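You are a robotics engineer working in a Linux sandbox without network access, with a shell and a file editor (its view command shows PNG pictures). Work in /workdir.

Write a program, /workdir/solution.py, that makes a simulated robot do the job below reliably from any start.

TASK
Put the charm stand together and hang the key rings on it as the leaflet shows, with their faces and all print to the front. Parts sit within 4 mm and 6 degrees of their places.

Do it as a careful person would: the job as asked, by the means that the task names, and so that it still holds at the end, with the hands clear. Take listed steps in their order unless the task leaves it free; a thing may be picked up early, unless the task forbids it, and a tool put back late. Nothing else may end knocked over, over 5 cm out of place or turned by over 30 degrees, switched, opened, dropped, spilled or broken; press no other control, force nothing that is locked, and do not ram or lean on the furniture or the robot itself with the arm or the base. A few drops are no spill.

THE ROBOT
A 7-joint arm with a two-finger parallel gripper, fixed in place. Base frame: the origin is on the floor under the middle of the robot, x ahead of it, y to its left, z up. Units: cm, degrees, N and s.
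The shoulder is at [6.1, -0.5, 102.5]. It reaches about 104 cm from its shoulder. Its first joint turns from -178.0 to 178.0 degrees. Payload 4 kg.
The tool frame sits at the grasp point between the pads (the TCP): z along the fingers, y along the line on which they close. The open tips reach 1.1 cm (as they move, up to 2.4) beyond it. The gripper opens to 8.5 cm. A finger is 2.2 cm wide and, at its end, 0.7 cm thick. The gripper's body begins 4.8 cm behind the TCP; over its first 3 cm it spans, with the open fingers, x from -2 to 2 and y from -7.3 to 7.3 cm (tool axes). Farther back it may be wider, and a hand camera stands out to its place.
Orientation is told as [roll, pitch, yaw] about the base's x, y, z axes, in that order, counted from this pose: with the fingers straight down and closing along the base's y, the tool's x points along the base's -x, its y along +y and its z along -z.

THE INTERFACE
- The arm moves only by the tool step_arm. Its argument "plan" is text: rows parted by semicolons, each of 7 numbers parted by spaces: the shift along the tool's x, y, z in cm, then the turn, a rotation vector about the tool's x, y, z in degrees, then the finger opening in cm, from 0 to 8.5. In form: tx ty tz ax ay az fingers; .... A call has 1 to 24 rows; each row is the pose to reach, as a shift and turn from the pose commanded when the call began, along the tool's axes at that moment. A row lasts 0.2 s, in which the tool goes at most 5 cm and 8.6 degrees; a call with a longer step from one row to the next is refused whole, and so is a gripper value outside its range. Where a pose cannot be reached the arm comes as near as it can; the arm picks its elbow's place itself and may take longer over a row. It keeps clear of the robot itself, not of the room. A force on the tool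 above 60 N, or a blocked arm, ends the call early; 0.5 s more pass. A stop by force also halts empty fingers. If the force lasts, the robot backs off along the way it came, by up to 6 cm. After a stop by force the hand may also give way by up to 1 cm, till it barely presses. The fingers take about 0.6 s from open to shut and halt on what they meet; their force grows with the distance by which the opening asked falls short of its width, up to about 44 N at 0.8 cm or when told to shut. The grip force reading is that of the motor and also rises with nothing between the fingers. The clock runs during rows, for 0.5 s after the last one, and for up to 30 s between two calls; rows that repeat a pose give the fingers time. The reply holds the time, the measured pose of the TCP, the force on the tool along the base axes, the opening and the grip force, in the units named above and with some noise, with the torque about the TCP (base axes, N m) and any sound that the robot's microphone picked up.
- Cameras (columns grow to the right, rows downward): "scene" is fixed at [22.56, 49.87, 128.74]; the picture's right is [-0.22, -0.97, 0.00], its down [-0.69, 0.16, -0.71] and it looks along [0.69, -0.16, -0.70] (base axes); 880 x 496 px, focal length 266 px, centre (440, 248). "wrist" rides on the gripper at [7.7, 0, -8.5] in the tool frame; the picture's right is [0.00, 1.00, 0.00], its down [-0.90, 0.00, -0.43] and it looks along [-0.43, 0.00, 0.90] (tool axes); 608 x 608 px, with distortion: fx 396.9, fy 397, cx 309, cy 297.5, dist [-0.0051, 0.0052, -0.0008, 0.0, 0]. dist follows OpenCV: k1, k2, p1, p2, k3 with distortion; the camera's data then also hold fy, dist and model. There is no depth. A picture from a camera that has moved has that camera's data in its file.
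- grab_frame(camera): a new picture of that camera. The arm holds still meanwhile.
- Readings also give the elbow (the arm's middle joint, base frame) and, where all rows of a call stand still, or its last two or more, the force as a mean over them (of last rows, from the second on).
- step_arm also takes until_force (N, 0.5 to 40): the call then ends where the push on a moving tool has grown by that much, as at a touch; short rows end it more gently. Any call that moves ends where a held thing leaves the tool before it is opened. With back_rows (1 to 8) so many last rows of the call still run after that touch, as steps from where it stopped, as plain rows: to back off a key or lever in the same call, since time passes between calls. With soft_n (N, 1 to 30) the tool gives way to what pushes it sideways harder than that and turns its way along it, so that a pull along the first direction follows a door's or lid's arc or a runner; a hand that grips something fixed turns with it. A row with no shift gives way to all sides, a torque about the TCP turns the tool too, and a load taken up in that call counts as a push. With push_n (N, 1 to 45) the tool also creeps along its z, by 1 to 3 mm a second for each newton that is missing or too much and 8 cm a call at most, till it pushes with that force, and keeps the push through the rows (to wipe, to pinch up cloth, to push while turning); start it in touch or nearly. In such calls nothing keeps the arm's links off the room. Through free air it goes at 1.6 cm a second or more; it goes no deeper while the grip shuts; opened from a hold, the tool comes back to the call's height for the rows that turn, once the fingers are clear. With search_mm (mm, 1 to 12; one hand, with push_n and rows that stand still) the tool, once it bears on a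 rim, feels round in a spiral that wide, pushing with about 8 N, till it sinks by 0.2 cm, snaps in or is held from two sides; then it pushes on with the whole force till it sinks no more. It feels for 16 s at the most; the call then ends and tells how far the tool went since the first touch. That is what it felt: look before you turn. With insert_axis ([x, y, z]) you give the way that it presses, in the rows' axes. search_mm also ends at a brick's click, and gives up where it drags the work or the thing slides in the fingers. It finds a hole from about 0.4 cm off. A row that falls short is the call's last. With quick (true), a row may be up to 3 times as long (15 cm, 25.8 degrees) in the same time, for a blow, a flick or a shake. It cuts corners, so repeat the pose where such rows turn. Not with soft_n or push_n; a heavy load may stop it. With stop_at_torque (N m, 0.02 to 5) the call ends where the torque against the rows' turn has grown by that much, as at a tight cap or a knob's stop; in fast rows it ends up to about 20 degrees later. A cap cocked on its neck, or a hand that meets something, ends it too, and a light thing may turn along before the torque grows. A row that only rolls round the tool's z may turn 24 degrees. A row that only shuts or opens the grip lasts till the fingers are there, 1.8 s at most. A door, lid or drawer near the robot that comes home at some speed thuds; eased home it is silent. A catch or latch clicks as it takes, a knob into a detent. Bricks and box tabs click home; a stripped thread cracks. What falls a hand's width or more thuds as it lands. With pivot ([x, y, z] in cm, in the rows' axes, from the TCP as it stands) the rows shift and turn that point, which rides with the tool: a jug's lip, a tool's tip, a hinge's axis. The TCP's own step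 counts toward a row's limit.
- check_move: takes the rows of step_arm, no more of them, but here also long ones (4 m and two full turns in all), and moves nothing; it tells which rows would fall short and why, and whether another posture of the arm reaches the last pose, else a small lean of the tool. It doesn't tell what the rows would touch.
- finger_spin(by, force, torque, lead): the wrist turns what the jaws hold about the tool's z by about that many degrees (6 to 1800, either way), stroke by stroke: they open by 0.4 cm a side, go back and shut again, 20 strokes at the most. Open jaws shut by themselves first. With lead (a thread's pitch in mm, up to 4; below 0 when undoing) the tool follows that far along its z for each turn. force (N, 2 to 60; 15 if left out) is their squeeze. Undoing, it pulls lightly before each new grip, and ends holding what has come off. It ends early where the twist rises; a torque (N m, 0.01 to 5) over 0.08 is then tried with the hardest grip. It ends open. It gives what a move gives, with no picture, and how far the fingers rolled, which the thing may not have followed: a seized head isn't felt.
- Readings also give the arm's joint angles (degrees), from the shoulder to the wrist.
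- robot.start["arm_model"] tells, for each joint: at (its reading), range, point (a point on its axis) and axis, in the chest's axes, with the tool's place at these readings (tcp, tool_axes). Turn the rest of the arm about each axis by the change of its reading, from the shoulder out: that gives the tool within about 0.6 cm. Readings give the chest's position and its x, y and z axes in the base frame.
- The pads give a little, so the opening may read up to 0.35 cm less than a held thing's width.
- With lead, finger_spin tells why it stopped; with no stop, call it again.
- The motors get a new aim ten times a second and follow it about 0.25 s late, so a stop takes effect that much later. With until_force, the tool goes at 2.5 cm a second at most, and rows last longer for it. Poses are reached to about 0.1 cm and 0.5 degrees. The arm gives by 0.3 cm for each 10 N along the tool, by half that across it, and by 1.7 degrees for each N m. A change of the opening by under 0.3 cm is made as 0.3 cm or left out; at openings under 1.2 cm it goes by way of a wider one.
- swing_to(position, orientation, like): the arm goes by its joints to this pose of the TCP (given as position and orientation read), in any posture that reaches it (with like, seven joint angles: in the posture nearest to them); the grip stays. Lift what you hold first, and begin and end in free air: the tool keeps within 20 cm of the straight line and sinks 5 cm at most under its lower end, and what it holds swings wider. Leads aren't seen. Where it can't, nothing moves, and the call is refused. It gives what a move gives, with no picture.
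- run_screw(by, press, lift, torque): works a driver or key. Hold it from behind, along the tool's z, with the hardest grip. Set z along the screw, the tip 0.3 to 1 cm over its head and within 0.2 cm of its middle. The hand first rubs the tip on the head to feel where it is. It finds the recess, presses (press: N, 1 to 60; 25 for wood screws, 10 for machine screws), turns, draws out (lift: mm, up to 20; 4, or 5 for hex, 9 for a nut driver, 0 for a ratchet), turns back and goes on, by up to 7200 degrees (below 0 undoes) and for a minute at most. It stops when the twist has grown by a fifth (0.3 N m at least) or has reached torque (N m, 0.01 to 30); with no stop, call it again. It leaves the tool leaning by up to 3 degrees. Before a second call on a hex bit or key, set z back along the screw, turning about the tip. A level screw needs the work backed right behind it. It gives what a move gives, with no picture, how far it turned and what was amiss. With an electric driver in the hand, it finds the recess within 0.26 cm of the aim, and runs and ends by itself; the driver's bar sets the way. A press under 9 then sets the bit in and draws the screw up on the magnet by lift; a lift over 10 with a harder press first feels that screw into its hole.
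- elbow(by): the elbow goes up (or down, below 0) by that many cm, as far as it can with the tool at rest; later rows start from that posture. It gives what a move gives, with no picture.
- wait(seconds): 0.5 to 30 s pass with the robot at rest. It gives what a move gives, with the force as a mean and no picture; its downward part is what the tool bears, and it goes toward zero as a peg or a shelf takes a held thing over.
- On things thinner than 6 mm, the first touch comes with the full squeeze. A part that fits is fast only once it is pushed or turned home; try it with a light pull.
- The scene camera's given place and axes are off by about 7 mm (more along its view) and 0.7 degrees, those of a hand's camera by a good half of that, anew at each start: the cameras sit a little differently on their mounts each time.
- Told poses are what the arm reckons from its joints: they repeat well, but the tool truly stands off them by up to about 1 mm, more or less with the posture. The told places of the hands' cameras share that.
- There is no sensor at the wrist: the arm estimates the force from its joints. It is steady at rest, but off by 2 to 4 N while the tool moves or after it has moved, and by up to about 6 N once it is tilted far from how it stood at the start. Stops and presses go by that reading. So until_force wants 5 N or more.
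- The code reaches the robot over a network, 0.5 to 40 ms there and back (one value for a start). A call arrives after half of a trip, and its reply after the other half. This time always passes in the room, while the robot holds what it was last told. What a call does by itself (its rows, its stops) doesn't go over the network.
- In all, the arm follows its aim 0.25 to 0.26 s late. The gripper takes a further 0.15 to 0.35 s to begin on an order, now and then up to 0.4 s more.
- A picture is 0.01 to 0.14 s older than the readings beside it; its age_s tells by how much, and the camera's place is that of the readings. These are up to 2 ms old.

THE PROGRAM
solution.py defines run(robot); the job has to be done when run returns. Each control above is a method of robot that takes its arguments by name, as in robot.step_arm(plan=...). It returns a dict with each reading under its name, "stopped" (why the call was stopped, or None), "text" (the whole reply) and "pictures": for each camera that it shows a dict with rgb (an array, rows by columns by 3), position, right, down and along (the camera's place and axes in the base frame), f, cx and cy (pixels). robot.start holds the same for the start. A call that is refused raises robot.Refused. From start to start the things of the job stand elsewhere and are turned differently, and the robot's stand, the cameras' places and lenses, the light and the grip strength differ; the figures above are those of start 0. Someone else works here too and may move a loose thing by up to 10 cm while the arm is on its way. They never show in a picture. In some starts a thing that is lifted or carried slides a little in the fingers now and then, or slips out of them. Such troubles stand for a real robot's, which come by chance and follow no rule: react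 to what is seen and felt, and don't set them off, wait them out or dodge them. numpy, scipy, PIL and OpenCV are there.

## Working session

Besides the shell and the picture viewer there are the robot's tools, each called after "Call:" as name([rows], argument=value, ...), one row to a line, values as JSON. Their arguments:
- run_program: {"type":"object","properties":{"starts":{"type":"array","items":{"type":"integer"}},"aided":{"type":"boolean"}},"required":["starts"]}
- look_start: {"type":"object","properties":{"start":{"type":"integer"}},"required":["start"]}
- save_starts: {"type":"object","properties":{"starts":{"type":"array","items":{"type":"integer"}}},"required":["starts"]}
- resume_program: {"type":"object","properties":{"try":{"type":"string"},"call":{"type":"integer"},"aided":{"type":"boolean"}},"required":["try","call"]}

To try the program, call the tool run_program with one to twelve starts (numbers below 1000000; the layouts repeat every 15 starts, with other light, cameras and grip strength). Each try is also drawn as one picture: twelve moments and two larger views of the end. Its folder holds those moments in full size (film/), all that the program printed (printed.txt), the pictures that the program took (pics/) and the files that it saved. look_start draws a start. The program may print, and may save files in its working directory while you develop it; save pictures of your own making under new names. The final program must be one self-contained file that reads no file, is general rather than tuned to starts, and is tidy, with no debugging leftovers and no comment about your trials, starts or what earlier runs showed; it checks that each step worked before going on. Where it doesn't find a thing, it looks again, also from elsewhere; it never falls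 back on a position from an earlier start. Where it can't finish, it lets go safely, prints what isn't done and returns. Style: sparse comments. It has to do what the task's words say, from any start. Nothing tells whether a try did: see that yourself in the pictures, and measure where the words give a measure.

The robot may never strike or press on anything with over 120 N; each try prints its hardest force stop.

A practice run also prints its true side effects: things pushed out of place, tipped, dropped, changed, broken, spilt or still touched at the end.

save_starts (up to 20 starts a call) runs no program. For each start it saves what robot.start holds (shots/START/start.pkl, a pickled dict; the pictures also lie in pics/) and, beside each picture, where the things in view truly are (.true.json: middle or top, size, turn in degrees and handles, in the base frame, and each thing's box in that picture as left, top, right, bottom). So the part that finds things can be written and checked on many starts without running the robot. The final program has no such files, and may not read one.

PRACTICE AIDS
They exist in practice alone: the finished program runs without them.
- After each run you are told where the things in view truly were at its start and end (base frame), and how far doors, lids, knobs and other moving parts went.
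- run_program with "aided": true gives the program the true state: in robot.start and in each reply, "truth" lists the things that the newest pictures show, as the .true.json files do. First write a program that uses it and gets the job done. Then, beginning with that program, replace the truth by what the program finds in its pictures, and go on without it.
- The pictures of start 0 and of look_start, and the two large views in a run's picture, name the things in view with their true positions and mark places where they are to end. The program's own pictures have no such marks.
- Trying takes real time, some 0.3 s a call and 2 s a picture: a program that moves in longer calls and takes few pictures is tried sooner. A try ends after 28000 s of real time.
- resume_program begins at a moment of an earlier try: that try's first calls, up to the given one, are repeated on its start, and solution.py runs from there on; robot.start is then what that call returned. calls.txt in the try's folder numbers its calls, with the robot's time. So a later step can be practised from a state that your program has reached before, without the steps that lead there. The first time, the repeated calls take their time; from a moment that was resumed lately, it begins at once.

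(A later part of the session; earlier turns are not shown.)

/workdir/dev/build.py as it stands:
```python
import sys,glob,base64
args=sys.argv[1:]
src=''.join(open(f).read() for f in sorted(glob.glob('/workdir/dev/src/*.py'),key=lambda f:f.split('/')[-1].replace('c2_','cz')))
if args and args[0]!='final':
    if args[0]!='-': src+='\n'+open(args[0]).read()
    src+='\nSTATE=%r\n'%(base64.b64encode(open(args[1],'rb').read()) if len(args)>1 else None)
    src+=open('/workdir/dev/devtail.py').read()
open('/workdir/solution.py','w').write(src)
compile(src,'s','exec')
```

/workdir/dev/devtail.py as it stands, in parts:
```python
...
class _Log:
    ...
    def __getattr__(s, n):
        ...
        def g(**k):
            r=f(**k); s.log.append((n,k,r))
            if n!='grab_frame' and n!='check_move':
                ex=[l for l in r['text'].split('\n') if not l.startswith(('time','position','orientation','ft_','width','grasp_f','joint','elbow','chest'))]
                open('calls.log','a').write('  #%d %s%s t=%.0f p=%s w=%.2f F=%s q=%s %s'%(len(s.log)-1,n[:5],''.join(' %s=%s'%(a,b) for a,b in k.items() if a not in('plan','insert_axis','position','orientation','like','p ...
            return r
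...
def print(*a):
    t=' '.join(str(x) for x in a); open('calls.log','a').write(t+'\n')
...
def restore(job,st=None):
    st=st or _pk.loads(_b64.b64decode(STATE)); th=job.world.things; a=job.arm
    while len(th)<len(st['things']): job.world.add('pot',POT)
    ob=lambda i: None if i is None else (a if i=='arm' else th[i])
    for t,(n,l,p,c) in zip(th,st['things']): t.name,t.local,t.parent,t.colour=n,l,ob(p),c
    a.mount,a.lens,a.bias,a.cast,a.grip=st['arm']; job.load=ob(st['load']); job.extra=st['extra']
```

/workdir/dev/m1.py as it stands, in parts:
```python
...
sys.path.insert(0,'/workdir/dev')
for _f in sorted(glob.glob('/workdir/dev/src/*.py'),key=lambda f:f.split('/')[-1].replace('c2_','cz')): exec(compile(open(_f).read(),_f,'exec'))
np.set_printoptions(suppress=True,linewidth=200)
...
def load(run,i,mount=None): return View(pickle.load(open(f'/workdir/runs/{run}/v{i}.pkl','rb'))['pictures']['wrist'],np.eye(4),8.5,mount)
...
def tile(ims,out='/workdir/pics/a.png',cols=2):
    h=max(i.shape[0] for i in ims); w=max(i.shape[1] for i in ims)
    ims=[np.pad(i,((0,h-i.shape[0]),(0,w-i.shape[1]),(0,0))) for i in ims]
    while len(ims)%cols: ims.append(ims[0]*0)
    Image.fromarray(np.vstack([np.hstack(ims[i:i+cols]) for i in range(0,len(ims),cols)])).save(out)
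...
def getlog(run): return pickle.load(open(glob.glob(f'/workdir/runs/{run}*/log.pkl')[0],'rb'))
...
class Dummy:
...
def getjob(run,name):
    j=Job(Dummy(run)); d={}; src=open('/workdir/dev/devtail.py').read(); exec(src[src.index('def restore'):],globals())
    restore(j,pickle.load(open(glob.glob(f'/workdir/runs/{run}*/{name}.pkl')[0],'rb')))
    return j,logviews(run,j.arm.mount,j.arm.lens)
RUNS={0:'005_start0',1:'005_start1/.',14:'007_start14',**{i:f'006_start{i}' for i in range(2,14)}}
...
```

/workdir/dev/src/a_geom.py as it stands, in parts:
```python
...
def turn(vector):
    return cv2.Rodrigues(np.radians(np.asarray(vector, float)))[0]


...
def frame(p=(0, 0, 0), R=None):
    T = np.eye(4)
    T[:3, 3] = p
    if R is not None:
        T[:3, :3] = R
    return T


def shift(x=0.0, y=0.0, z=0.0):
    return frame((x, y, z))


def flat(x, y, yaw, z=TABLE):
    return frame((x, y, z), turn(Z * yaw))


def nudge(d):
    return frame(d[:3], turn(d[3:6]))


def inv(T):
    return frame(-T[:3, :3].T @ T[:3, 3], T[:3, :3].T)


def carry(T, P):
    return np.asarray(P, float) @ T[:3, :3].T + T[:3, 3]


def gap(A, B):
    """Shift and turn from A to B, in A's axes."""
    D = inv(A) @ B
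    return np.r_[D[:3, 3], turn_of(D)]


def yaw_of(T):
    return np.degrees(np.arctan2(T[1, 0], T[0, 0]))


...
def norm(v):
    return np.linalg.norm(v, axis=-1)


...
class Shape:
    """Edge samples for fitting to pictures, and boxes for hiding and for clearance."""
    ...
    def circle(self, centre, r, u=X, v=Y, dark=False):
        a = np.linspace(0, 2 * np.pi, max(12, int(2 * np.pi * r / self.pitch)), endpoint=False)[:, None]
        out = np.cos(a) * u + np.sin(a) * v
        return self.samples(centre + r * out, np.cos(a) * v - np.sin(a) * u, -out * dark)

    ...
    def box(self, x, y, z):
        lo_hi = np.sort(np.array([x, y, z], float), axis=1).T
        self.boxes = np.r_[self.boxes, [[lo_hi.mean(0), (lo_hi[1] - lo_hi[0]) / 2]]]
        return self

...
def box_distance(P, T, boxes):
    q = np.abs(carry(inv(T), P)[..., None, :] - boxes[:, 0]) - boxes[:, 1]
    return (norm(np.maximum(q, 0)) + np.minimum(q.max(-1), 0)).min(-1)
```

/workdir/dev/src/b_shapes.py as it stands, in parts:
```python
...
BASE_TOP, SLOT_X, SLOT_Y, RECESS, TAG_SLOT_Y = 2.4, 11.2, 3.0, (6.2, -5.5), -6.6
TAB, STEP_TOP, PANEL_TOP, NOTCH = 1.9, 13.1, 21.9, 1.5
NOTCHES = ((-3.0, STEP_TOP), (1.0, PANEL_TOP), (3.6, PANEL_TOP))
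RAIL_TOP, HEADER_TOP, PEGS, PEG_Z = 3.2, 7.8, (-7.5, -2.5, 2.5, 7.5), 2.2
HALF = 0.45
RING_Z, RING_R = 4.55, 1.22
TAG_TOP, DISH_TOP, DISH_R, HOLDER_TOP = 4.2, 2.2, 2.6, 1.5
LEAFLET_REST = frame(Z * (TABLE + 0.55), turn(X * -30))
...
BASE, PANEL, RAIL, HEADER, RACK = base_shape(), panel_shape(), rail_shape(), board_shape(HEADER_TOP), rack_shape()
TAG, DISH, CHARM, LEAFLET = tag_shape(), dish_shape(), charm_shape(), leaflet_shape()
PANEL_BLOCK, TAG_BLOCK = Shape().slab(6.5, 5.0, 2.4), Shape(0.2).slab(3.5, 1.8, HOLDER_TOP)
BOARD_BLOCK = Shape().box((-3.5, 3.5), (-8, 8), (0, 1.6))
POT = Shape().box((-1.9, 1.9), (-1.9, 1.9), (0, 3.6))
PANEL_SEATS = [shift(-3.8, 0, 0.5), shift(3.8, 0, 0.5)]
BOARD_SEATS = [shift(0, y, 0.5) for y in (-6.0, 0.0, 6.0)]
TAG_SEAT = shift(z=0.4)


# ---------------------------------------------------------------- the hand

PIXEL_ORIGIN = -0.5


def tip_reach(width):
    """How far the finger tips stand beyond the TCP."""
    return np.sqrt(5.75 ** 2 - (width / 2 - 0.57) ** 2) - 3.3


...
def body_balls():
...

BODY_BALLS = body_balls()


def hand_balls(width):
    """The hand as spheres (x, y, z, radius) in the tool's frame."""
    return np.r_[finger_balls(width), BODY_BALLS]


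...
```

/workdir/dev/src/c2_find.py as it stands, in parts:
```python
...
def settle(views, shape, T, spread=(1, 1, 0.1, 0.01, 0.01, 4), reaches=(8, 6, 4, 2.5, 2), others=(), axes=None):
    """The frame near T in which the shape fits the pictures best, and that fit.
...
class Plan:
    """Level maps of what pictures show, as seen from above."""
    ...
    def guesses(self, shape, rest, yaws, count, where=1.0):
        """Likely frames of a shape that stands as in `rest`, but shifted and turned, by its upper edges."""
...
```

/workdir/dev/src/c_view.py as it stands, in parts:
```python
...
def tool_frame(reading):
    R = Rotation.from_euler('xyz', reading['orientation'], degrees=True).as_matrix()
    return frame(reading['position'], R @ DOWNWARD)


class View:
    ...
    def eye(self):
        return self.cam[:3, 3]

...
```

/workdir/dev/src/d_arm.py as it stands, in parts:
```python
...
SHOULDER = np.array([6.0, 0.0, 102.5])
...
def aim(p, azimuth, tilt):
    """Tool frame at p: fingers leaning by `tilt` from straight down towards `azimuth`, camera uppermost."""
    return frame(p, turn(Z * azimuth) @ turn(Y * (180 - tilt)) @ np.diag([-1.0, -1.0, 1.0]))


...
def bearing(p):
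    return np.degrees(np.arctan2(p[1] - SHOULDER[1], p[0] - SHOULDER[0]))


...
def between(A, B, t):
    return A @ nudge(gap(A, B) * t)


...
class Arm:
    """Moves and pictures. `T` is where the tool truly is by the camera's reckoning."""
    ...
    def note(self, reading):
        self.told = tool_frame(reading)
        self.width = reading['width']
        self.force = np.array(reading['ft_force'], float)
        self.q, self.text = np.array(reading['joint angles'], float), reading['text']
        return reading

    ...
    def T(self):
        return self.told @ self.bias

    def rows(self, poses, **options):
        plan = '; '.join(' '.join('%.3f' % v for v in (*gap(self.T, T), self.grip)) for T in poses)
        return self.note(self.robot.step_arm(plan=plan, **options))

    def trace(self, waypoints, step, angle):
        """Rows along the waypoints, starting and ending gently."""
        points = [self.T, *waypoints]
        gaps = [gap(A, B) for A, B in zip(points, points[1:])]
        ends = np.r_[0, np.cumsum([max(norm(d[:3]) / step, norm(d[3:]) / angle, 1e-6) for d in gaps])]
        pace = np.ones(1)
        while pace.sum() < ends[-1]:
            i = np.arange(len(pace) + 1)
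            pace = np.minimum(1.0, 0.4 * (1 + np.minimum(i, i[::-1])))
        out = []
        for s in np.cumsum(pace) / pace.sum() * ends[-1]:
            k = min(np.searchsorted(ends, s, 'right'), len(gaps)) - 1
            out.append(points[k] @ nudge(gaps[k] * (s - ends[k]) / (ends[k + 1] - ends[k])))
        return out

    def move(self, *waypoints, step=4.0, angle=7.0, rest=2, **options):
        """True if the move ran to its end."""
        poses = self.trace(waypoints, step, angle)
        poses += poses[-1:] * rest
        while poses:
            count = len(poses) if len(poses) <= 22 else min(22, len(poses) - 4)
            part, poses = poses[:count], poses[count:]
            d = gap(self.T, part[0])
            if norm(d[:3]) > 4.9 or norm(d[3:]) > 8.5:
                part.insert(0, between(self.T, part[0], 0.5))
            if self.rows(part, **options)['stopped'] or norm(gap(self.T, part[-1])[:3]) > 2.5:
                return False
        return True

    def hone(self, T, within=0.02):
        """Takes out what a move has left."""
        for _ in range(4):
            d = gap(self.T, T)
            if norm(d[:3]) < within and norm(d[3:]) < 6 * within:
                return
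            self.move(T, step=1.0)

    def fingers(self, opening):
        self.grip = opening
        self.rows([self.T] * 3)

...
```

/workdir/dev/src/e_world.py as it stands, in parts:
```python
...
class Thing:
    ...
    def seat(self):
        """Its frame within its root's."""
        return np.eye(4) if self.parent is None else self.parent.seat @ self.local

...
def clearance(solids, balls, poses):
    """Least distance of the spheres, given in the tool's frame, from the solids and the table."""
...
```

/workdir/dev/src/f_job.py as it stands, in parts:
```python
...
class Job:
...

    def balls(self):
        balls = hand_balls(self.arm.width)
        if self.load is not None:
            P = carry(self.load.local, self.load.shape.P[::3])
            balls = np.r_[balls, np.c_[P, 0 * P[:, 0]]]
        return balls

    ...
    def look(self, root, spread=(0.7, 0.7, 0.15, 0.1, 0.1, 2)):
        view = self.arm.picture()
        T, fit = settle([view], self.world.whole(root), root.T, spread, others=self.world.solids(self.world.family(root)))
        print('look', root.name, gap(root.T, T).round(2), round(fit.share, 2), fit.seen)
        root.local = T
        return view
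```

```bash
cd /workdir; cut -c1-150 runs/010*/calls.log
```

```text
  #1 step_ t=47 p=[75.04, 17.61, 86.49] w=3.04 F=[2.3, -2.0, 2.8] q=[21, 46, 11, 104, 15, -27, -19] mean force: [2.51, -1.92, 2.79]
look panel holder [ 0.06  0.    0.05 -0.   -0.03 -0.34] 0.8 656
[-0.01  0.02 -0.    0.03  0.01  0.11] 0.9241379310344827
  #3 step_ t=49 p=[80.63, 19.13, 82.47] w=3.04 F=[0.5, -0.1, 3.8] q=[19, 55, 10, 91, 15, -22, -20] mean force: [0.68, -0.11, 3.71]
  #4 step_ t=50 p=[80.62, 19.13, 82.46] w=3.04 F=[1.3, -0.4, 3.3] q=[20, 55, 10, 92, 15, -23, -20] mean force: [1.16, -0.28, 3.22]
  #5 step_ t=51 p=[80.64, 19.11, 82.58] w=3.04 F=[0.6, -0.6, 3.3] q=[19, 55, 10, 92, 16, -23, -20] mean force: [0.69, -0.59, 3.31]
  #6 step_ t=52 p=[80.58, 19.07, 82.44] w=3.04 F=[0.9, -1.0, 3.2] q=[20, 55, 10, 92, 15, -23, -20] mean force: [0.88, -1.11, 3.21]
  #7 step_ t=54 p=[80.7, 19.12, 82.55] w=3.04 F=[0.4, -0.6, 2.5] q=[20, 55, 10, 92, 15, -23, -20] mean force: [0.46, -0.62, 2.51]
  #8 step_ t=55 p=[80.65, 19.08, 82.54] w=0.88 F=[0.9, -0.6, 2.7] q=[19, 55, 10, 92, 16, -23, -20] mean force: [0.85, -0.48, 2.65]
held [-0.01 -0.06 -0.07 -0.15  0.05 -0.38]
inhand [ 0.069  0.007  0.004  0.007 -0.577 -0.076] 0.79 98 [0.02 0.01 0.03 0.18 0.18 0.1 ]
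  #10 step_ t=57 p=[80.73, 19.08, 86.54] w=0.88 F=[0.7, -1.0, 0.8] q=[18, 50, 8, 91, 18, -18, -20] mean force: [0.68, -0.96, 0.95]
inhand [ 0.065  0.003 -0.008  0.023 -0.758 -0.031] 0.87 97 [0.02 0.01 0.03 0.18 0.19 0.09]
  #12 step_ t=60 p=[73.39, 25.55, 85.9] w=0.88 F=[0.1, -2.0, 0.3] q=[-9, 56, -23, 85, 104, -27, -54] mean force: [0.32, -1.99, 0.54]
look base [ 0.06  0.09  0.    0.   -0.   -0.  ] 0.99 74
inhand [ 0.018  0.004 -0.006  0.182  0.269 -0.108] 0.91 163 [0.03 0.01 0.04 0.1  0.22 0.09]
  #14 step_ t=62 p=[73.53, 25.54, 84.77] w=0.88 F=[-0.1, -2.6, 1.4] q=[-9, 57, -23, 85, 104, -27, -53] mean force: [-0.03, -2.48, 1.21]
  #15 step_ t=63 p=[73.41, 25.52, 84.79] w=0.88 F=[0.5, -1.3, 0.9] q=[-9, 57, -24, 86, 102, -25, -51] mean force: [0.55, -1.58, 0.91]
  #16 step_ t=64 p=[73.41, 25.51, 84.75] w=0.88 F=[0.7, -1.7, 0.3] q=[-9, 58, -24, 85, 103, -27, -52] mean force: [0.74, -1.68, 0.31]
  #17 step_ t=65 p=[73.53, 25.55, 84.86] w=0.88 F=[0.8, -1.3, 0.7] q=[-9, 57, -23, 85, 104, -26, -52] mean force: [0.82, -1.43, 0.62]
look base [-0.02 -0.03  0.01  0.    0.    0.01] 1.0 74
inhand [-0.003  0.007  0.008  0.081 -0.02  -0.056] 0.93 162 [0.03 0.01 0.04 0.09 0.21 0.08]
SAVED hover at call 18
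  #19 step_ t=67 p=[73.41, 25.51, 84.42] w=0.88 F=[1.5, -1.4, 0.4] q=[-9, 58, -24, 85, 102, -26, -51] mean force: [1.24, -1.11, 0.48]
0.1 [-0.058 -0.038  0.054  0.234  0.065 -0.011]
  #20 step_ t=68 p=[73.56, 25.57, 84.4] w=0.88 F=[1.5, -1.5, 0.2] q=[-9, 58, -23, 85, 103, -26, -52] mean force: [1.46, -1.52, 0.36]
0 [ 0.052  0.008 -0.005 -0.366 -0.108  0.141]
  #21 step_ t=69 p=[73.4, 25.51, 84.25] w=0.88 F=[1.4, -1.8, 0.7] q=[-9, 58, -24, 85, 103, -26, -51] mean force: [1.57, -1.84, 0.6]
-0.1 [-0.073 -0.071 -0.129  0.033  0.064  0.089]
  #22 step_ t=70 p=[73.5, 25.54, 84.3] w=0.88 F=[0.6, -3.0, 1.7] q=[-9, 58, -24, 85, 102, -26, -51] mean force: [0.51, -2.95, 1.58]
-0.2 [ 0.015 -0.007 -0.086 -0.066  0.121 -0.329]
  #23 step_ t=71 p=[73.46, 25.49, 84.21] w=0.88 F=[-0.8, -4.2, 5.0] q=[-10, 58, -24, 85, 102, -26, -50] mean force: [-0.93, -4.05, 5.09]
-0.3 [-0.011 -0.015 -0.15   0.333  0.065  0.089]
  #24 step_ t=72 p=[73.54, 25.55, 83.73] w=0.88 F=[1.3, -2.8, 0.0] q=[-9, 59, -24, 85, 102, -26, -50] mean force: [1.15, -2.71, -0.03]
-0.4 [ 0.025  0.022 -0.656 -0.067  0.064  0.089]
```

```bash
cd /workdir; cat > dev/x3.py <<'E'
def run(robot):
    j=Job(robot); a=j.arm; restore(j)
    a.move(shift(z=1)@a.T); T0=a.T; c=np.zeros(6)
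    def go(d,n=3):
        nonlocal c
        c=c+d
        a.note(robot.step_arm(plan='; '.join(' '.join('%.3f'%v for v in (*d,0)) for _ in range(n))))
        print('R',c.round(2)[:4],(gap(T0,a.T)-c).round(2))
    e=np.eye(6)
    for _ in range(3): go(0*e[0])
    a.note(robot.wait(seconds=2)); print('R wait',gap(T0,a.T).round(2))
    for s in [.03]*6+[-.03]*6: go(s*e[1])
    for s in [.05]*5+[-.05]*5: go(s*e[0])
    for s in [.5,-.5,.5,-.5]: go(s*e[2],6)
    for _ in range(3): go(0*e[0],1)
E
python3 dev/build.py dev/x3.py runs/010_start0/hover.pkl; tail -12 runs/010_start0/calls.txt | head -7
```

```text
28 62.0 s step_arm
29 63.1 s step_arm
30 64.2 s step_arm
31 65.4 s step_arm
32 65.4 s grab_frame
33 66.6 s step_arm
34 67.7 s step_arm
```

Call:
resume_program(try="010_start0", call=31)

```text
start 0: the program ran to its end; ended at 106 s after 34 calls; force stops 0; side effects: stand side0 is still touched; picture: runs/011_start0/film.png
truly, at the start (base frame, cm): slotted stand base middle [64.3, 31.9, 75.2], turned -32.0 degrees; stepped side panel middle [84.2, 20.0, 85.4], turned -74.0 degrees; stepped side panel middle [86.2, 12.7, 85.4], turned -74.0 degrees; peg rail middle [43.1, 41.3, 76.1], turned 41.0 degrees; peg rail middle [39.1, 45.9, 76.1], turned 41.0 degrees; header sign middle [34.3, 51.4, 78.4], turned 41.0 degrees; price tag middle [69.1, 5.0, 76.5], turned -45.0 degrees; pink clay dish middle [73.6, -7.9, 75.1], turned -110.0 degrees; green clay dish middle [67.1, -2.8, 75.1], turned 66.0 degrees; orange cat key ring middle [44.4, 19.3, 77.3], turned -44.0 degrees; green cat key ring middle [57.7, 6.3, 77.3], turned -44.0 degrees; orange cat key ring middle [48.9, 14.9, 77.3], turned -44.0 degrees; green cat key ring middle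 [53.3, 10.6, 77.3], turned -44.0 degrees; blue bear key ring middle [53.1, 19.2, 77.3], turned -44.0 degrees; yellow bear key ring middle [57.5, 14.9, 77.3], turned -44.0 degrees; blue bear key ring middle [61.9, 10.5, 77.3], turned -44.0 degrees
truly, at the end (base frame, cm): slotted stand base middle [64.3, 31.9, 75.2], turned -32.0 degrees; stepped side panel middle [75.4, 28.5, 88.7], turned -32.0 degrees; stepped side panel middle [86.2, 12.7, 85.4], turned -74.0 degrees; peg rail middle [43.1, 41.3, 76.1], turned 41.0 degrees; peg rail middle [39.1, 45.9, 76.1], turned 41.0 degrees; header sign middle [34.3, 51.4, 78.4], turned 41.0 degrees; pink clay dish middle [73.6, -7.9, 75.1], turned -110.0 degrees; green clay dish middle [67.1, -2.8, 75.1], turned 66.0 degrees; orange cat key ring middle [44.4, 19.3, 77.3], turned -44.0 degrees; green cat key ring middle [57.7, 6.3, 77.3], turned -44.0 degrees; orange cat key ring middle [48.9, 14.9, 77.3], turned -44.0 degrees; green cat key ring middle [53.3, 10.6, 77.3], turned -44.0 degrees; blue bear key ring middle [53.1, 19.2, 77.3], turned -44.0 degrees; yellow bear key ring middle [57.5, 14.9, 77.3], turned -44.0 degrees; blue bear key ring middle [61.9, 10.5, 77.3], turned -44.0 degrees; yellow bear key ring middle [48.6, 23.5, 77.3], turned -44.0 degrees
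```

```bash
cd /workdir; grep "^R" runs/011*/calls.log; grep -o "q=.*\]" runs/011*/calls.log | head -2; python3 - <<'E'
exec(open('/workdir/dev/m1.py').read())
L=getlog('011')
for n,k,r in L[4:18]: print(r['joint angles'],r['position'],r['orientation'],r['ft_force'])
E
```

```text
R [0. 0. 0. 0.] [-0.02 -0.    0.01 -0.    0.    0.  ]
R [0. 0. 0. 0.] [-0.02 -0.    0.01 -0.    0.    0.  ]
R [0. 0. 0. 0.] [-0.02 -0.    0.01 -0.    0.    0.  ]
R wait [-0.02 -0.    0.01 -0.    0.    0.  ]
R [0.   0.03 0.   0.  ] [-0.02 -0.02  0.   -0.    0.    0.  ]
R [0.   0.06 0.   0.  ] [ 0.05  0.07  0.02 -0.    0.    0.  ]
R [0.   0.09 0.   0.  ] [ 0.04  0.03  0.02 -0.    0.    0.  ]
R [0.   0.12 0.   0.  ] [ 0.04 -0.    0.02 -0.    0.    0.  ]
R [0.   0.15 0.   0.  ] [ 0.02  0.    0.03 -0.    0.    0.  ]
R [0.   0.18 0.   0.  ] [ 0.03 -0.01  0.02 -0.    0.    0.  ]
R [0.   0.15 0.   0.  ] [ 0.02  0.01  0.02 -0.    0.    0.  ]
R [0.   0.12 0.   0.  ] [ 0.02  0.04  0.02 -0.    0.    0.  ]
R [0.   0.09 0.   0.  ] [ 0.02  0.07  0.02 -0.    0.    0.  ]
R [0.   0.06 0.   0.  ] [ 0.02  0.1   0.02 -0.    0.    0.  ]
R [0.   0.03 0.   0.  ] [-0.02  0.06 -0.02 -0.    0.    0.  ]
R [0. 0. 0. 0.] [-0.04  0.08 -0.02 -0.    0.    0.  ]
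R [0.05 0.   0.   0.  ] [-0.01  0.06 -0.05 -0.    0.    0.  ]
R [0.1 0.  0.  0. ] [-0.07  0.06 -0.05 -0.    0.    0.  ]
R [0.15 0.   0.   0.  ] [ 0.01  0.01 -0.03 -0.    0.    0.  ]
R [0.2 0.  0.  0. ] [-0.05  0.01 -0.03 -0.    0.    0.  ]
R [0.25 0.   0.   0.  ] [-0.02  0.02 -0.04 -0.    0.    0.  ]
R [0.2 0.  0.  0. ] [ 0.02  0.02 -0.03 -0.    0.    0.  ]
R [0.15 0.   0.   0.  ] [ 0.07  0.02 -0.03 -0.    0.    0.  ]
R [0.1 0.  0.  0. ] [ 0.02  0.01  0.04 -0.    0.    0.  ]
R [0.05 0.   0.   0.  ] [-0.02  0.03 -0.01 -0.    0.    0.  ]
R [0. 0. 0. 0.] [ 0.01  0.03  0.01 -0.    0.    0.  ]
R [0.  0.  0.5 0. ] [-0.01  0.05 -0.03 -0.    0.    0.  ]
R [0. 0. 0. 0.] [-0.02  0.06  0.   -0.    0.    0.  ]
R [0.  0.  0.5 0. ] [ 0.02  0.03 -0.02 -0.    0.    0.  ]
R [0. 0. 0. 0.] [-0.03  0.05 -0.04 -0.08 -0.    0.06]
R [0. 0. 0. 0.] [-0.    0.06 -0.05 -0.    0.    0.  ]
R [0. 0. 0. 0.] [-0.01  0.06 -0.05 -0.    0.    0.  ]
R [0. 0. 0. 0.] [-0.01  0.06 -0.05 -0.    0.    0.  ]
q=[-9, 56, -23, 85, 104, -27, -54] mean force: [0.85, -1.01, 0.05]
q=[-9, 56, -23, 85, 104, -27, -54] mean force: [0.95, -0.91, 0.15]
[-9.0, 56.6, -23.1, 85.5, 104.6, -27.4, -54.3] [73.44, 25.55, 85.79] [0.4, 55.5, -121.2] [1.0, -1.0, 0.0]
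[-9.0, 56.6, -23.1, 85.5, 104.6, -27.4, -54.3] [73.44, 25.55, 85.79] [0.4, 55.5, -121.2] [1.0, -1.0, 0.1]
[-9.0, 56.6, -23.1, 85.5, 104.6, -27.4, -54.3] [73.44, 25.54, 85.79] [0.4, 55.5, -121.2] [1.0, -0.9, 0.1]
[-8.9, 56.6, -22.9, 85.2, 104.9, -27.6, -54.7] [73.57, 25.52, 85.84] [0.4, 55.5, -121.2] [0.8, -0.5, 0.0]
[-8.9, 56.6, -22.9, 85.3, 104.9, -27.6, -54.7] [73.56, 25.52, 85.83] [0.4, 55.5, -121.2] [0.8, -0.5, 0.0]
[-8.9, 56.6, -22.9, 85.3, 104.9, -27.6, -54.7] [73.56, 25.52, 85.83] [0.4, 55.5, -121.2] [0.7, -0.5, -0.2]
[-8.9, 56.6, -22.8, 85.2, 104.9, -27.7, -54.7] [73.59, 25.5, 85.81] [0.4, 55.5, -121.2] [1.5, -0.5, 0.7]
[-8.9, 56.6, -22.8, 85.2, 104.9, -27.7, -54.8] [73.6, 25.49, 85.82] [0.4, 55.5, -121.2] [1.5, -0.7, 0.7]
[-8.9, 56.6, -22.8, 85.2, 104.9, -27.7, -54.8] [73.59, 25.49, 85.82] [0.4, 55.5, -121.2] [1.4, -0.6, 0.7]
[-8.9, 56.6, -22.8, 85.2, 104.9, -27.7, -54.8] [73.59, 25.49, 85.82] [0.4, 55.5, -121.2] [1.4, -0.6, 0.7]
[-8.9, 56.6, -22.8, 85.2, 104.9, -27.7, -54.8] [73.59, 25.49, 85.82] [0.4, 55.5, -121.2] [1.5, -0.7, 0.7]
[-8.9, 56.6, -22.8, 85.2, 104.9, -27.7, -54.8] [73.59, 25.49, 85.82] [0.4, 55.5, -121.2] [1.5, -0.6, 0.8]
[-9.0, 56.6, -23.0, 85.4, 104.7, -27.5, -54.4] [73.5, 25.48, 85.8] [0.4, 55.5, -121.2] [2.5, -0.4, 1.2]
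[-9.0, 56.6, -23.0, 85.4, 104.7, -27.5, -54.4] [73.49, 25.48, 85.79] [0.4, 55.5, -121.2] [2.5, -0.5, 1.2]
```

```bash
cd /workdir
python3 - <<'E'
s=open('/workdir/dev/src/d_arm.py').read()
s=s.replace('''        self.told = tool_frame(reading)
''','''        self.told = tool_frame(reading)
        self.aimed = self.told
''')
i=s.index("    def rows"); k=s.index("    def trace")
s=s[:i]+'''    def rows(self, poses, free=True, **options):
        """Rows count from the pose last aimed at; in free air that reckoning is drawn towards the readings."""
        plan = '; '.join(' '.join('%.3f' % v for v in (*gap(self.aimed @ self.bias, T), self.grip)) for T in poses)
        reading = self.note(self.robot.step_arm(plan=plan, **options))
        aimed = poses[-1] @ inv(self.bias)
        if not (reading['stopped'] or 'push_n' in options or 'out of reach' in self.text):
            off = norm(gap(aimed, self.told)[:3])
            self.aimed = between(aimed, self.told, 0.3 if free and off < 0.3 else 0.0) if off < 1.5 else self.told
        return reading

'''+s[k:]
s=s.replace("points = [self.T, *waypoints]","points = [self.aimed @ self.bias, *waypoints]")
s=s.replace('''            d = gap(self.T, part[0])
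            if norm(d[:3]) > 4.9 or norm(d[3:]) > 8.5:
                part.insert(0, between(self.T, part[0], 0.5))
''','''            d = gap(self.aimed @ self.bias, part[0])
            if norm(d[:3]) > 4.9 or norm(d[3:]) > 8.5:
                part.insert(0, part[0] @ nudge(gap(part[0], self.aimed @ self.bias) / 2))
''')
i=s.index("    def hone"); k=s.index("    def fingers")
s=s[:i]+s[k:]
s=s.replace("self.rows([self.T] * 3)","self.rows([self.aimed @ self.bias] * 3, free=False)")
open('/workdir/dev/src/d_arm.py','w').write(s)
s=open('/workdir/dev/devtail.py').read()
s=s.replace("""ex=[l for l in r['text'].split('\\n') if not l.startswith(('time',""","""ex=[l for l in r['text'].split('\\n') if not l.startswith(('mean f','joints allow','time',""")
s=s.replace("""r['ft_force'],[int(a) for a in r['joint angles']],' | '.join(ex))""","""[round(x) for x in r['ft_force']],[int(a) for a in r['joint angles']] if n=='swing_to' or k.get('plan','').count(';')>9 else '',' | '.join(ex))""")
open('/workdir/dev/devtail.py','w').write(s)
E
cat > dev/x3.py <<'E'
def run(robot):
    j=Job(robot); a=j.arm; restore(j); p=j.load; a.grip=0
    for dx,dy,tilt,push,mm in [(.1,.1,0,10,3),(-.2,.15,0,10,4),(.0,-.25,0,10,4),(.15,.15,4,10,4),(-.15,-.2,4,10,4)]:
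        goal=j.base.T@shift(SLOT_X,SLOT_Y,BASE_TOP)
        a.move(goal@shift(z=1.5)@inv(p.local)); j.look(j.base)
        goal=j.base.T@shift(SLOT_X,SLOT_Y,BASE_TOP)
        U=goal@frame((dx,dy,.15+.06*tilt),turn(X*tilt))@inv(p.local)
        a.move(U,step=1); print('from',gap(goal,p.T).round(2))
        a.rows([U]*2,push_n=push,search_mm=mm,insert_axis=(U[:3,:3].T@-Z).round(4).tolist()); print('to',gap(goal,p.T).round(2))
        a.move(shift(z=2.5)@a.T,step=1)
E
python3 dev/build.py dev/x3.py runs/010_start0/hover.pkl
```

```text
(no output)
```

Call:
resume_program(try="010_start0", call=31)

```text
start 0: the program ran to its end; ended at 119 s after 25 calls; force stops 0; side effects: stand side0 is still touched; picture: runs/012_start0/film.png
truly, at the start (base frame, cm): slotted stand base middle [64.3, 31.9, 75.2], turned -32.0 degrees; stepped side panel middle [84.2, 20.0, 85.4], turned -74.0 degrees; stepped side panel middle [86.2, 12.7, 85.4], turned -74.0 degrees; peg rail middle [43.1, 41.3, 76.1], turned 41.0 degrees; peg rail middle [39.1, 45.9, 76.1], turned 41.0 degrees; header sign middle [34.3, 51.4, 78.4], turned 41.0 degrees; price tag middle [69.1, 5.0, 76.5], turned -45.0 degrees; pink clay dish middle [73.6, -7.9, 75.1], turned -110.0 degrees; green clay dish middle [67.1, -2.8, 75.1], turned 66.0 degrees; orange cat key ring middle [44.4, 19.3, 77.3], turned -44.0 degrees; green cat key ring middle [57.7, 6.3, 77.3], turned -44.0 degrees; orange cat key ring middle [48.9, 14.9, 77.3], turned -44.0 degrees; green cat key ring middle [53.3, 10.6, 77.3], turned -44.0 degrees; blue bear key ring middle [53.1, 19.2, 77.3], turned -44.0 degrees; yellow bear key ring middle [57.5, 14.9, 77.3], turned -44.0 degrees; blue bear key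 ring middle [61.9, 10.5, 77.3], turned -44.0 degrees
truly, at the end (base frame, cm): slotted stand base middle [64.3, 32.0, 76.4], turned -32.0 degrees; stepped side panel middle [74.8, 28.2, 88.5], turned -31.0 degrees; stepped side panel middle [86.2, 12.7, 85.4], turned -74.0 degrees; peg rail middle [43.1, 41.3, 76.1], turned 41.0 degrees; peg rail middle [39.1, 45.9, 76.1], turned 41.0 degrees; header sign middle [34.3, 51.4, 78.4], turned 41.0 degrees; pink clay dish middle [73.6, -7.9, 75.1], turned -110.0 degrees; green clay dish middle [67.1, -2.8, 75.1], turned 66.0 degrees; orange cat key ring middle [44.4, 19.3, 77.3], turned -44.0 degrees; green cat key ring middle [57.7, 6.3, 77.3], turned -44.0 degrees; orange cat key ring middle [48.9, 14.9, 77.3], turned -44.0 degrees; green cat key ring middle [53.3, 10.6, 77.3], turned -44.0 degrees; blue bear key ring middle [53.1, 19.2, 77.3], turned -44.0 degrees; yellow bear key ring middle [57.5, 14.9, 77.3], turned -44.0 degrees; blue bear key ring middle [61.9, 10.5, 77.3], turned -44.0 degrees; yellow bear key ring middle [48.6, 23.5, 77.3], turned -44.0 degrees
```

```bash
cd /workdir; grep -v "step_ t=" runs/012*/calls.log
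```

```text
look base [ 0.01 -0.01 -0.   -0.    0.    0.08] 1.0 73
from [ 0.07  0.09  0.13  0.25  0.03 -0.1 ]
  #4 step_ push_n=10 search_mm=3 t=74 p=[73.5, 25.86, 82.54] w=0.88 F=[3, -2, 2] q= the tool went since the first touch: [-0.13, 0.35, -1.89] | stopped in row 2: it sank and bears again, or is held from two sides; the commanded pose is now the measured one
to [-0.11  0.26 -1.86 -0.34 -0.48  0.16]
look base [-0.09  0.18  0.03  0.   -0.    0.52] 1.0 76
from [-0.21  0.17  0.21  0.13  0.16 -0.34]
  #9 step_ push_n=10 search_mm=4 t=84 p=[73.47, 25.79, 82.55] w=0.88 F=[2, -4, 2] q= the tool went since the first touch: [-0.02, -0.28, -1.89] | stopped in row 2: it sank and bears again, or is held from two sides; the commanded pose is now the measured one
to [-0.03 -0.08 -1.84 -0.27 -0.18 -0.24]
look base [-0.02 -0.05  0.    0.    0.   -0.24] 1.0 71
from [ 0.   -0.2   0.11  0.2  -0.03 -0.16]
  #14 step_ push_n=10 search_mm=4 t=94 p=[73.48, 25.66, 82.53] w=0.88 F=[0, -1, 2] q= the tool went since the first touch: [0.13, 0.14, -1.9] | stopped in row 2: it sank and bears again, or is held from two sides; the commanded pose is now the measured one
to [-0.01 -0.05 -1.88 -0.    0.25  0.05]
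look base [ 0.01 -0.04 -0.   -0.    0.   -0.09] 0.99 73
from [ 0.18  0.19  0.42  4.14 -0.23  0.14]
  #19 step_ push_n=10 search_mm=4 t=107 p=[72.93, 25.15, 82.8] w=0.88 F=[2, -2, 2] q= the tool went since the first touch: [-0.5, -0.11, -1.6] | stopped in row 2: it sank and bears again, or is held from two sides; the commanded pose is now the measured one
to [-0.05  0.99 -0.55 13.15 -0.82 -0.28]
look base [-0.09  0.03  0.01  0.   -0.    0.01] 1.0 75
from [-0.15 -0.16  0.4   4.18 -0.03  0.08]
  #24 step_ push_n=10 search_mm=4 t=117 p=[73.05, 25.32, 82.92] w=0.88 F=[3, -1, 4] q= the tool went since the first touch: [0.15, 0.14, -1.46] | stopped in row 2: it sank and bears again, or is held from two sides; the commanded pose is now the measured one
to [ 0.01  0.11 -1.17  4.59 -0.67 -0.03]
```

```bash
cd /workdir
python3 - <<'E'
exec(open('/workdir/dev/m1.py').read())
j,V=getjob('009','survey')
W=list(V.values()); plan=Plan([V[i] for i in (10,12,22,28,30,32)],middle=(85,-10),radius=25,cell=.15)
for r in (1.3,1.5,1.7):
  for z in (3,3.5,4,4.5):
    s=Shape(.2).circle(Z*z,r); G=plan.guesses(s,flat(0,0,0),[0],2)
    o=[settle(plan.views,s,T,(1,1,.5,.01,.01,.01)) for T in G]
    print(r,z,[(T[:3,3].round(1).tolist(),round(f.share,2)) for T,f in o])
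tile([cv2.resize(V[22].rgb[0:130,400:550],None,fx=2,fy=2),cv2.resize(V[28].rgb[260:390,470:608],None,fx=2,fy=2)])
E
```

```text
1.3 3 [([92.1, -8.2, 74.1], 0.35), ([86.2, -14.9, 74.2], 0.28)]
1.3 3.5 [([91.5, -8.4, 74.2], 0.32), ([85.4, -14.8, 74.7], 0.24)]
1.3 4 [([85.1, -14.5, 74.6], 0.26), ([91.4, -8.2, 73.8], 0.31)]
1.3 4.5 [([84.9, -14.4, 74.3], 0.29), ([73.1, -7.7, 74.7], 0.56)]
1.5 3 [([91.9, -8.6, 74.3], 0.45), ([85.5, -14.8, 74.6], 0.45)]
1.5 3.5 [([84.4, -14.3, 75.5], 0.53), ([91.8, -8.6, 73.9], 0.44)]
1.5 4 [([84.4, -14.3, 75.0], 0.53), ([91.8, -8.5, 73.5], 0.49)]
1.5 4.5 [([84.4, -14.3, 74.5], 0.54), ([66.9, -2.0, 73.4], 0.41)]
1.7 3 [([85.9, -15.1, 74.1], 0.85), ([92.1, -8.7, 74.1], 0.92)]
1.7 3.5 [([85.9, -15.1, 73.7], 0.91), ([92.1, -8.7, 73.6], 0.92)]
1.7 4 [([85.8, -15.1, 73.3], 0.85), ([92.1, -8.7, 73.1], 0.92)]
1.7 4.5 [([85.7, -15.0, 72.9], 0.83), ([67.0, -2.2, 72.8], 0.43)]
```

View /workdir/pics/a.png

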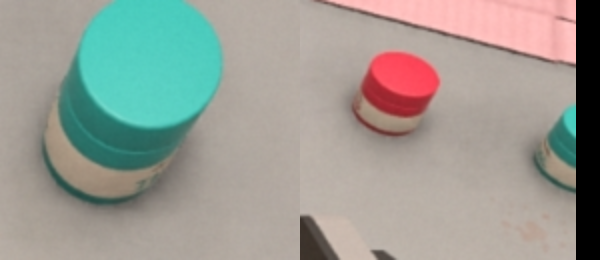

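```bash
cd /workdir; python3 - <<'E'
s=open('dev/src/b_shapes.py').read()
s=s.replace("POT = Shape().box((-1.9, 1.9), (-1.9, 1.9), (0, 3.6))","POT = Shape(0.25).circle(Z * 3.1, 1.7).box((-1.7, 1.7), (-1.0, 1.0), (0, 3.05)).box((-1.0, 1.0), (-1.7, 1.7), (0, 3.05))")
s=s.replace("BOARD_BLOCK = Shape().box((-3.5, 3.5), (-8, 8), (0, 1.6))","BOARD_BLOCK = Shape().box((-3.5, 3.5), (-8, 8), (0, 1.6))")
open('dev/src/b_shapes.py','w').write(s)
E
cat > dev/src/e2_ways.py <<'E'


# ---------------------------------------------------------------- ways to take and set a part

STANDOFF = 7.0
LOOSE = 1.5


def pinch(point, azimuth, tilt, width, inset):
    """Tool frame whose pads, at that opening, meet `point` at `inset` behind their tips."""
    return aim(point, azimuth, tilt) @ shift(z=inset - tip_reach(width))


def low_pinch(floor, azimuth, tilt, width, inset):
    """A pinch on the z axis whose lowest corner is at `floor`."""
    height = floor + inset * np.cos(np.radians(tilt)) + 0.95 * np.sin(np.radians(tilt))
    return pinch(Z * height, azimuth, tilt, width, inset)


class Way:
    """A grasp, in the part's frame, and the part's frames within the base's on its way in."""

    def __init__(self, grasp, width, play, path, cost):
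        self.grasp, self.width, self.opening, self.path, self.cost = grasp, width, width + play, path, cost


def from_above(grasp, seat, depth):
    hover = shift(z=depth + LOOSE) @ seat
    return [hover @ frame(-4 * grasp[:3, 2]), hover, seat]


def onto_peg(seat, lean):
    """The ring passes the peg's head on its axis, and then sinks onto it."""
    ring = seat @ shift(z=RING_Z)
    steps = [(-5.5, HANG + 1.0), (-2.6, HANG), (-0.6, HANG), (0, 0.05)]
    return [ring @ frame((0, y, z), turn(X * lean)) @ shift(z=-RING_Z) for y, z in steps]


def ways(shape, seat):
    if shape is PANEL:
        for tilt, height in ((50, 7.5), (60, 7.5), (40, 10.5), (30, 11.0)):
            grasp = pinch((0, -3.0, height), 90, tilt, 2 * HALF, 1.3)
            yield Way(grasp, 2 * HALF, 2.0, from_above(grasp, seat, TAB), abs(tilt - 50) / 40)
    elif shape is RAIL or shape is HEADER:
        for azimuth, tilt in itertools.product((0, 180), (10, 18, 26, 34, 42)):
            floor = 1.3 if shape is RAIL else HEADER_TOP - 3.0
            grasp = low_pinch(floor, azimuth, tilt, 2 * HALF, 1.0)
            yield Way(grasp, 2 * HALF, 1.4, from_above(grasp, seat, 2 * NOTCH), abs(tilt - 28) / 40)
    elif shape is TAG:
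        for tilt in (30, 40, 50):
            grasp = low_pinch(2.1, 90, tilt, 5.0, 1.0)
            yield Way(grasp, 5.0, 1.4, from_above(grasp, seat, TAG_DEPTH), abs(tilt - 40) / 40)
    elif shape is DISH:
        for tilt, azimuth, spin in itertools.product((25, 35, 45, 55), range(-60, 91, 15), (60, 75, 90)):
            grasp = low_pinch(RECESS_DEPTH + 0.3, azimuth, tilt, 2 * DISH_R, 0.7)
            path = from_above(grasp, seat @ frame(R=turn(Z * (spin - azimuth))), RECESS_DEPTH)
            yield Way(grasp, 2 * DISH_R, 1.6, path, abs(tilt - 33) / 40 + abs(spin - 80) / 100)
    else:
        for tilt, lean in ((45, 0), (40, 5), (35, 10), (30, 15), (25, 20)):
            grasp = low_pinch(1.3, 90, tilt, CHARM_WIDTH, 0.7)
            yield Way(grasp, CHARM_WIDTH, 1.0, onto_peg(seat, lean), lean / 30)


def way_poses(way, start, base):
    """The tool's frames at the part's start, and at its seat."""
    grasp, placed = start @ way.grasp, [base @ T @ way.grasp for T in way.path]
    return ([grasp @ shift(z=-STANDOFF), grasp @ shift(z=-STANDOFF / 2), grasp, shift(z=3.5) @ grasp],
            placed + [placed[-1] @ shift(z=-STANDOFF)])


def merit(way, shape, start, base, solids):
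    """Above 0 if the hand can do it; grows with the room and the reach that are left."""
    taking, setting = way_poses(way, start, base)
    reach = min(map(reach_margin, taking + setting))
    own = box_distance(carry(way.grasp, BODY_BALLS[:, :3]), np.eye(4), shape.boxes) - BODY_BALLS[:, 3]
    if reach < 0 or own.min() < 0.3:
        return min(reach, own.min() - 0.3)
    room = min(clearance(solids, hand_balls(way.opening)[PAD_BALLS:], taking),
               clearance(solids, hand_balls(way.width + 0.4)[PAD_BALLS:], setting))
    room = min(room, clearance(solids, hand_balls(way.opening)[:PAD_BALLS], taking) * 8 + 1)
    margin = min(room, reach / 2, 1.5)
    return margin if margin < 0 else margin / (1 + way.cost)
E
python3 - <<'E'
s=open('/workdir/dev/src/b_shapes.py').read()
s=s.replace("RING_Z, RING_R = 4.55, 1.22\n","RING_Z, RING_R, HANG, CHARM_WIDTH = 4.55, 1.22, 0.87, 3.85\nTAG_DEPTH, RECESS_DEPTH = 1.5, 0.5\n")
s=s.replace("BODY_BALLS = body_balls()\n","BODY_BALLS, PAD_BALLS = body_balls(), 36\n")
s=s.replace("TAG_SEAT = shift(z=0.4)\n","""TAG_SEAT = shift(z=0.4)

# Where the leaflet puts the parts, in the base's frame.
PANEL_PLACES = [shift(side * SLOT_X, SLOT_Y, BASE_TOP - TAB) for side in (-1, 1)]
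BOARD_PLACES = [shift(0, SLOT_Y + y, BASE_TOP - TAB + top - 2 * NOTCH) for y, top in NOTCHES]
DISH_PLACES = {'pink': shift(-RECESS[0], RECESS[1], BASE_TOP - RECESS_DEPTH),
               'green': shift(RECESS[0], RECESS[1], BASE_TOP - RECESS_DEPTH)}
TAG_PLACE = shift(0, TAG_SLOT_Y, BASE_TOP - TAG_DEPTH)
CHARM_PLACES = [(colour, rail @ shift(x, -1.7, PEG_Z - HANG - RING_Z))
                for rail, row in zip(BOARD_PLACES, (('orange', 'green') * 2, ('blue', 'yellow') * 2))
                for x, colour in zip(PEGS, row)]
""")
open('/workdir/dev/src/b_shapes.py','w').write(s)
s=open('/workdir/dev/src/f_job.py').read()
s=s.replace('''    def balls(self):''','''    def steps(self):
        """The leaflet's steps: the parts that may be used, and the place."""
        steps = [(self.panels, place) for place in PANEL_PLACES]
        steps += [([board], place) for board, place in zip(self.boards, BOARD_PLACES)]
        steps += [([dish], DISH_PLACES[dish.colour]) for dish in self.dishes] + [([self.tag], TAG_PLACE)]
        return steps + [([c for c in self.charms if c.colour == colour], place) for colour, place in CHARM_PLACES]

    def best_way(self, parts, place):
        options = []
        for part in parts:
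            if part.parent is not self.base:
                solids = self.world.solids([part])
                options += [(merit(way, part.shape, part.T, self.base.T, solids), part, way)
                            for way in ways(part.shape, place)]
        return max(options, key=lambda option: option[0])

    def prospects(self, base):
        """The merit of each step if the base stood there."""
        saved = [(t, t.parent, t.local) for t in self.world.things]
        self.base.local, merits = base, []
        for parts, place in self.steps():
            value, part, way = self.best_way(parts, place)
            part.parent, part.local = self.base, place
            merits.append(value)
        for thing, parent, local in saved:
            thing.parent, thing.local = parent, local
        return merits

    def balls(self):''')
open('/workdir/dev/src/f_job.py','w').write(s)
for f in ['/workdir/dev/m1.py','/workdir/dev/build.py']:
    s=open(f).read().replace(".replace('c2_','cz')",".replace('2_','z').replace('3_','zz')"); open(f,'w').write(s)
E
cat >> dev/m1.py <<'E'
def layout(i):
    j=Job(Dummy(RUNS[i]))
    for t,l in zip(j.world.things,pickle.load(open(f'/workdir/dev/world{i}.pkl','rb'))): t.local=l
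    for c,k in zip(j.charms,'orange orange green green yellow blue yellow blue'.split()): c.colour=k
    return j
E
cat > dev/t8.py <<'E'
exec(open('/workdir/dev/m1.py').read())
for i in (0,5,9,7,8):
    j=layout(i); t0=time.time(); B=j.base.T; b=bearing(B[:3,3])
    print(i,'rad',norm(B[:2,3]-SHOULDER[:2]).round(),'skew',round(yaw_of(B)+90-b),np.round(j.prospects(B),1),round(time.time()-t0,1))
E
python3 dev/t8.py
```

```text
0 rad 66.0 skew 29 [ 1.5  1.5  1.2 -0.1  0.4  1.4  1.4  1.5  0.2  0.6  0.1  0.6  0.6  0.6  0.6  0.2] 1.5
5 rad 70.0 skew 28 [ 1.5 -1.7  1.1 -0.2 -2.2  1.4  1.4  1.5  0.1  0.2  0.   0.1  0.6  0.4  0.2  0.2] 1.3
9 rad 64.0 skew 49 [ 1.5  1.5  1.2  0.3  1.4  1.4  1.4  1.5 -6.  -3.  -6.8 -5.7  0.  -0.6 -1.4 -0.7] 1.2
7 rad 70.0 skew 14 [ 1.5  1.5  0.1 -4.9 -8.5  1.4  1.4  1.5  0.1  0.4  0.1  0.2  0.6  0.4  0.4  0.2] 1.3
8 rad 68.0 skew 17 [ 1.5  1.5  0.8 -1.9 -5.5  1.4 -0.1  1.5  0.5  0.6  0.1  0.6  0.6  0.6  0.6  0.4] 1.0
```

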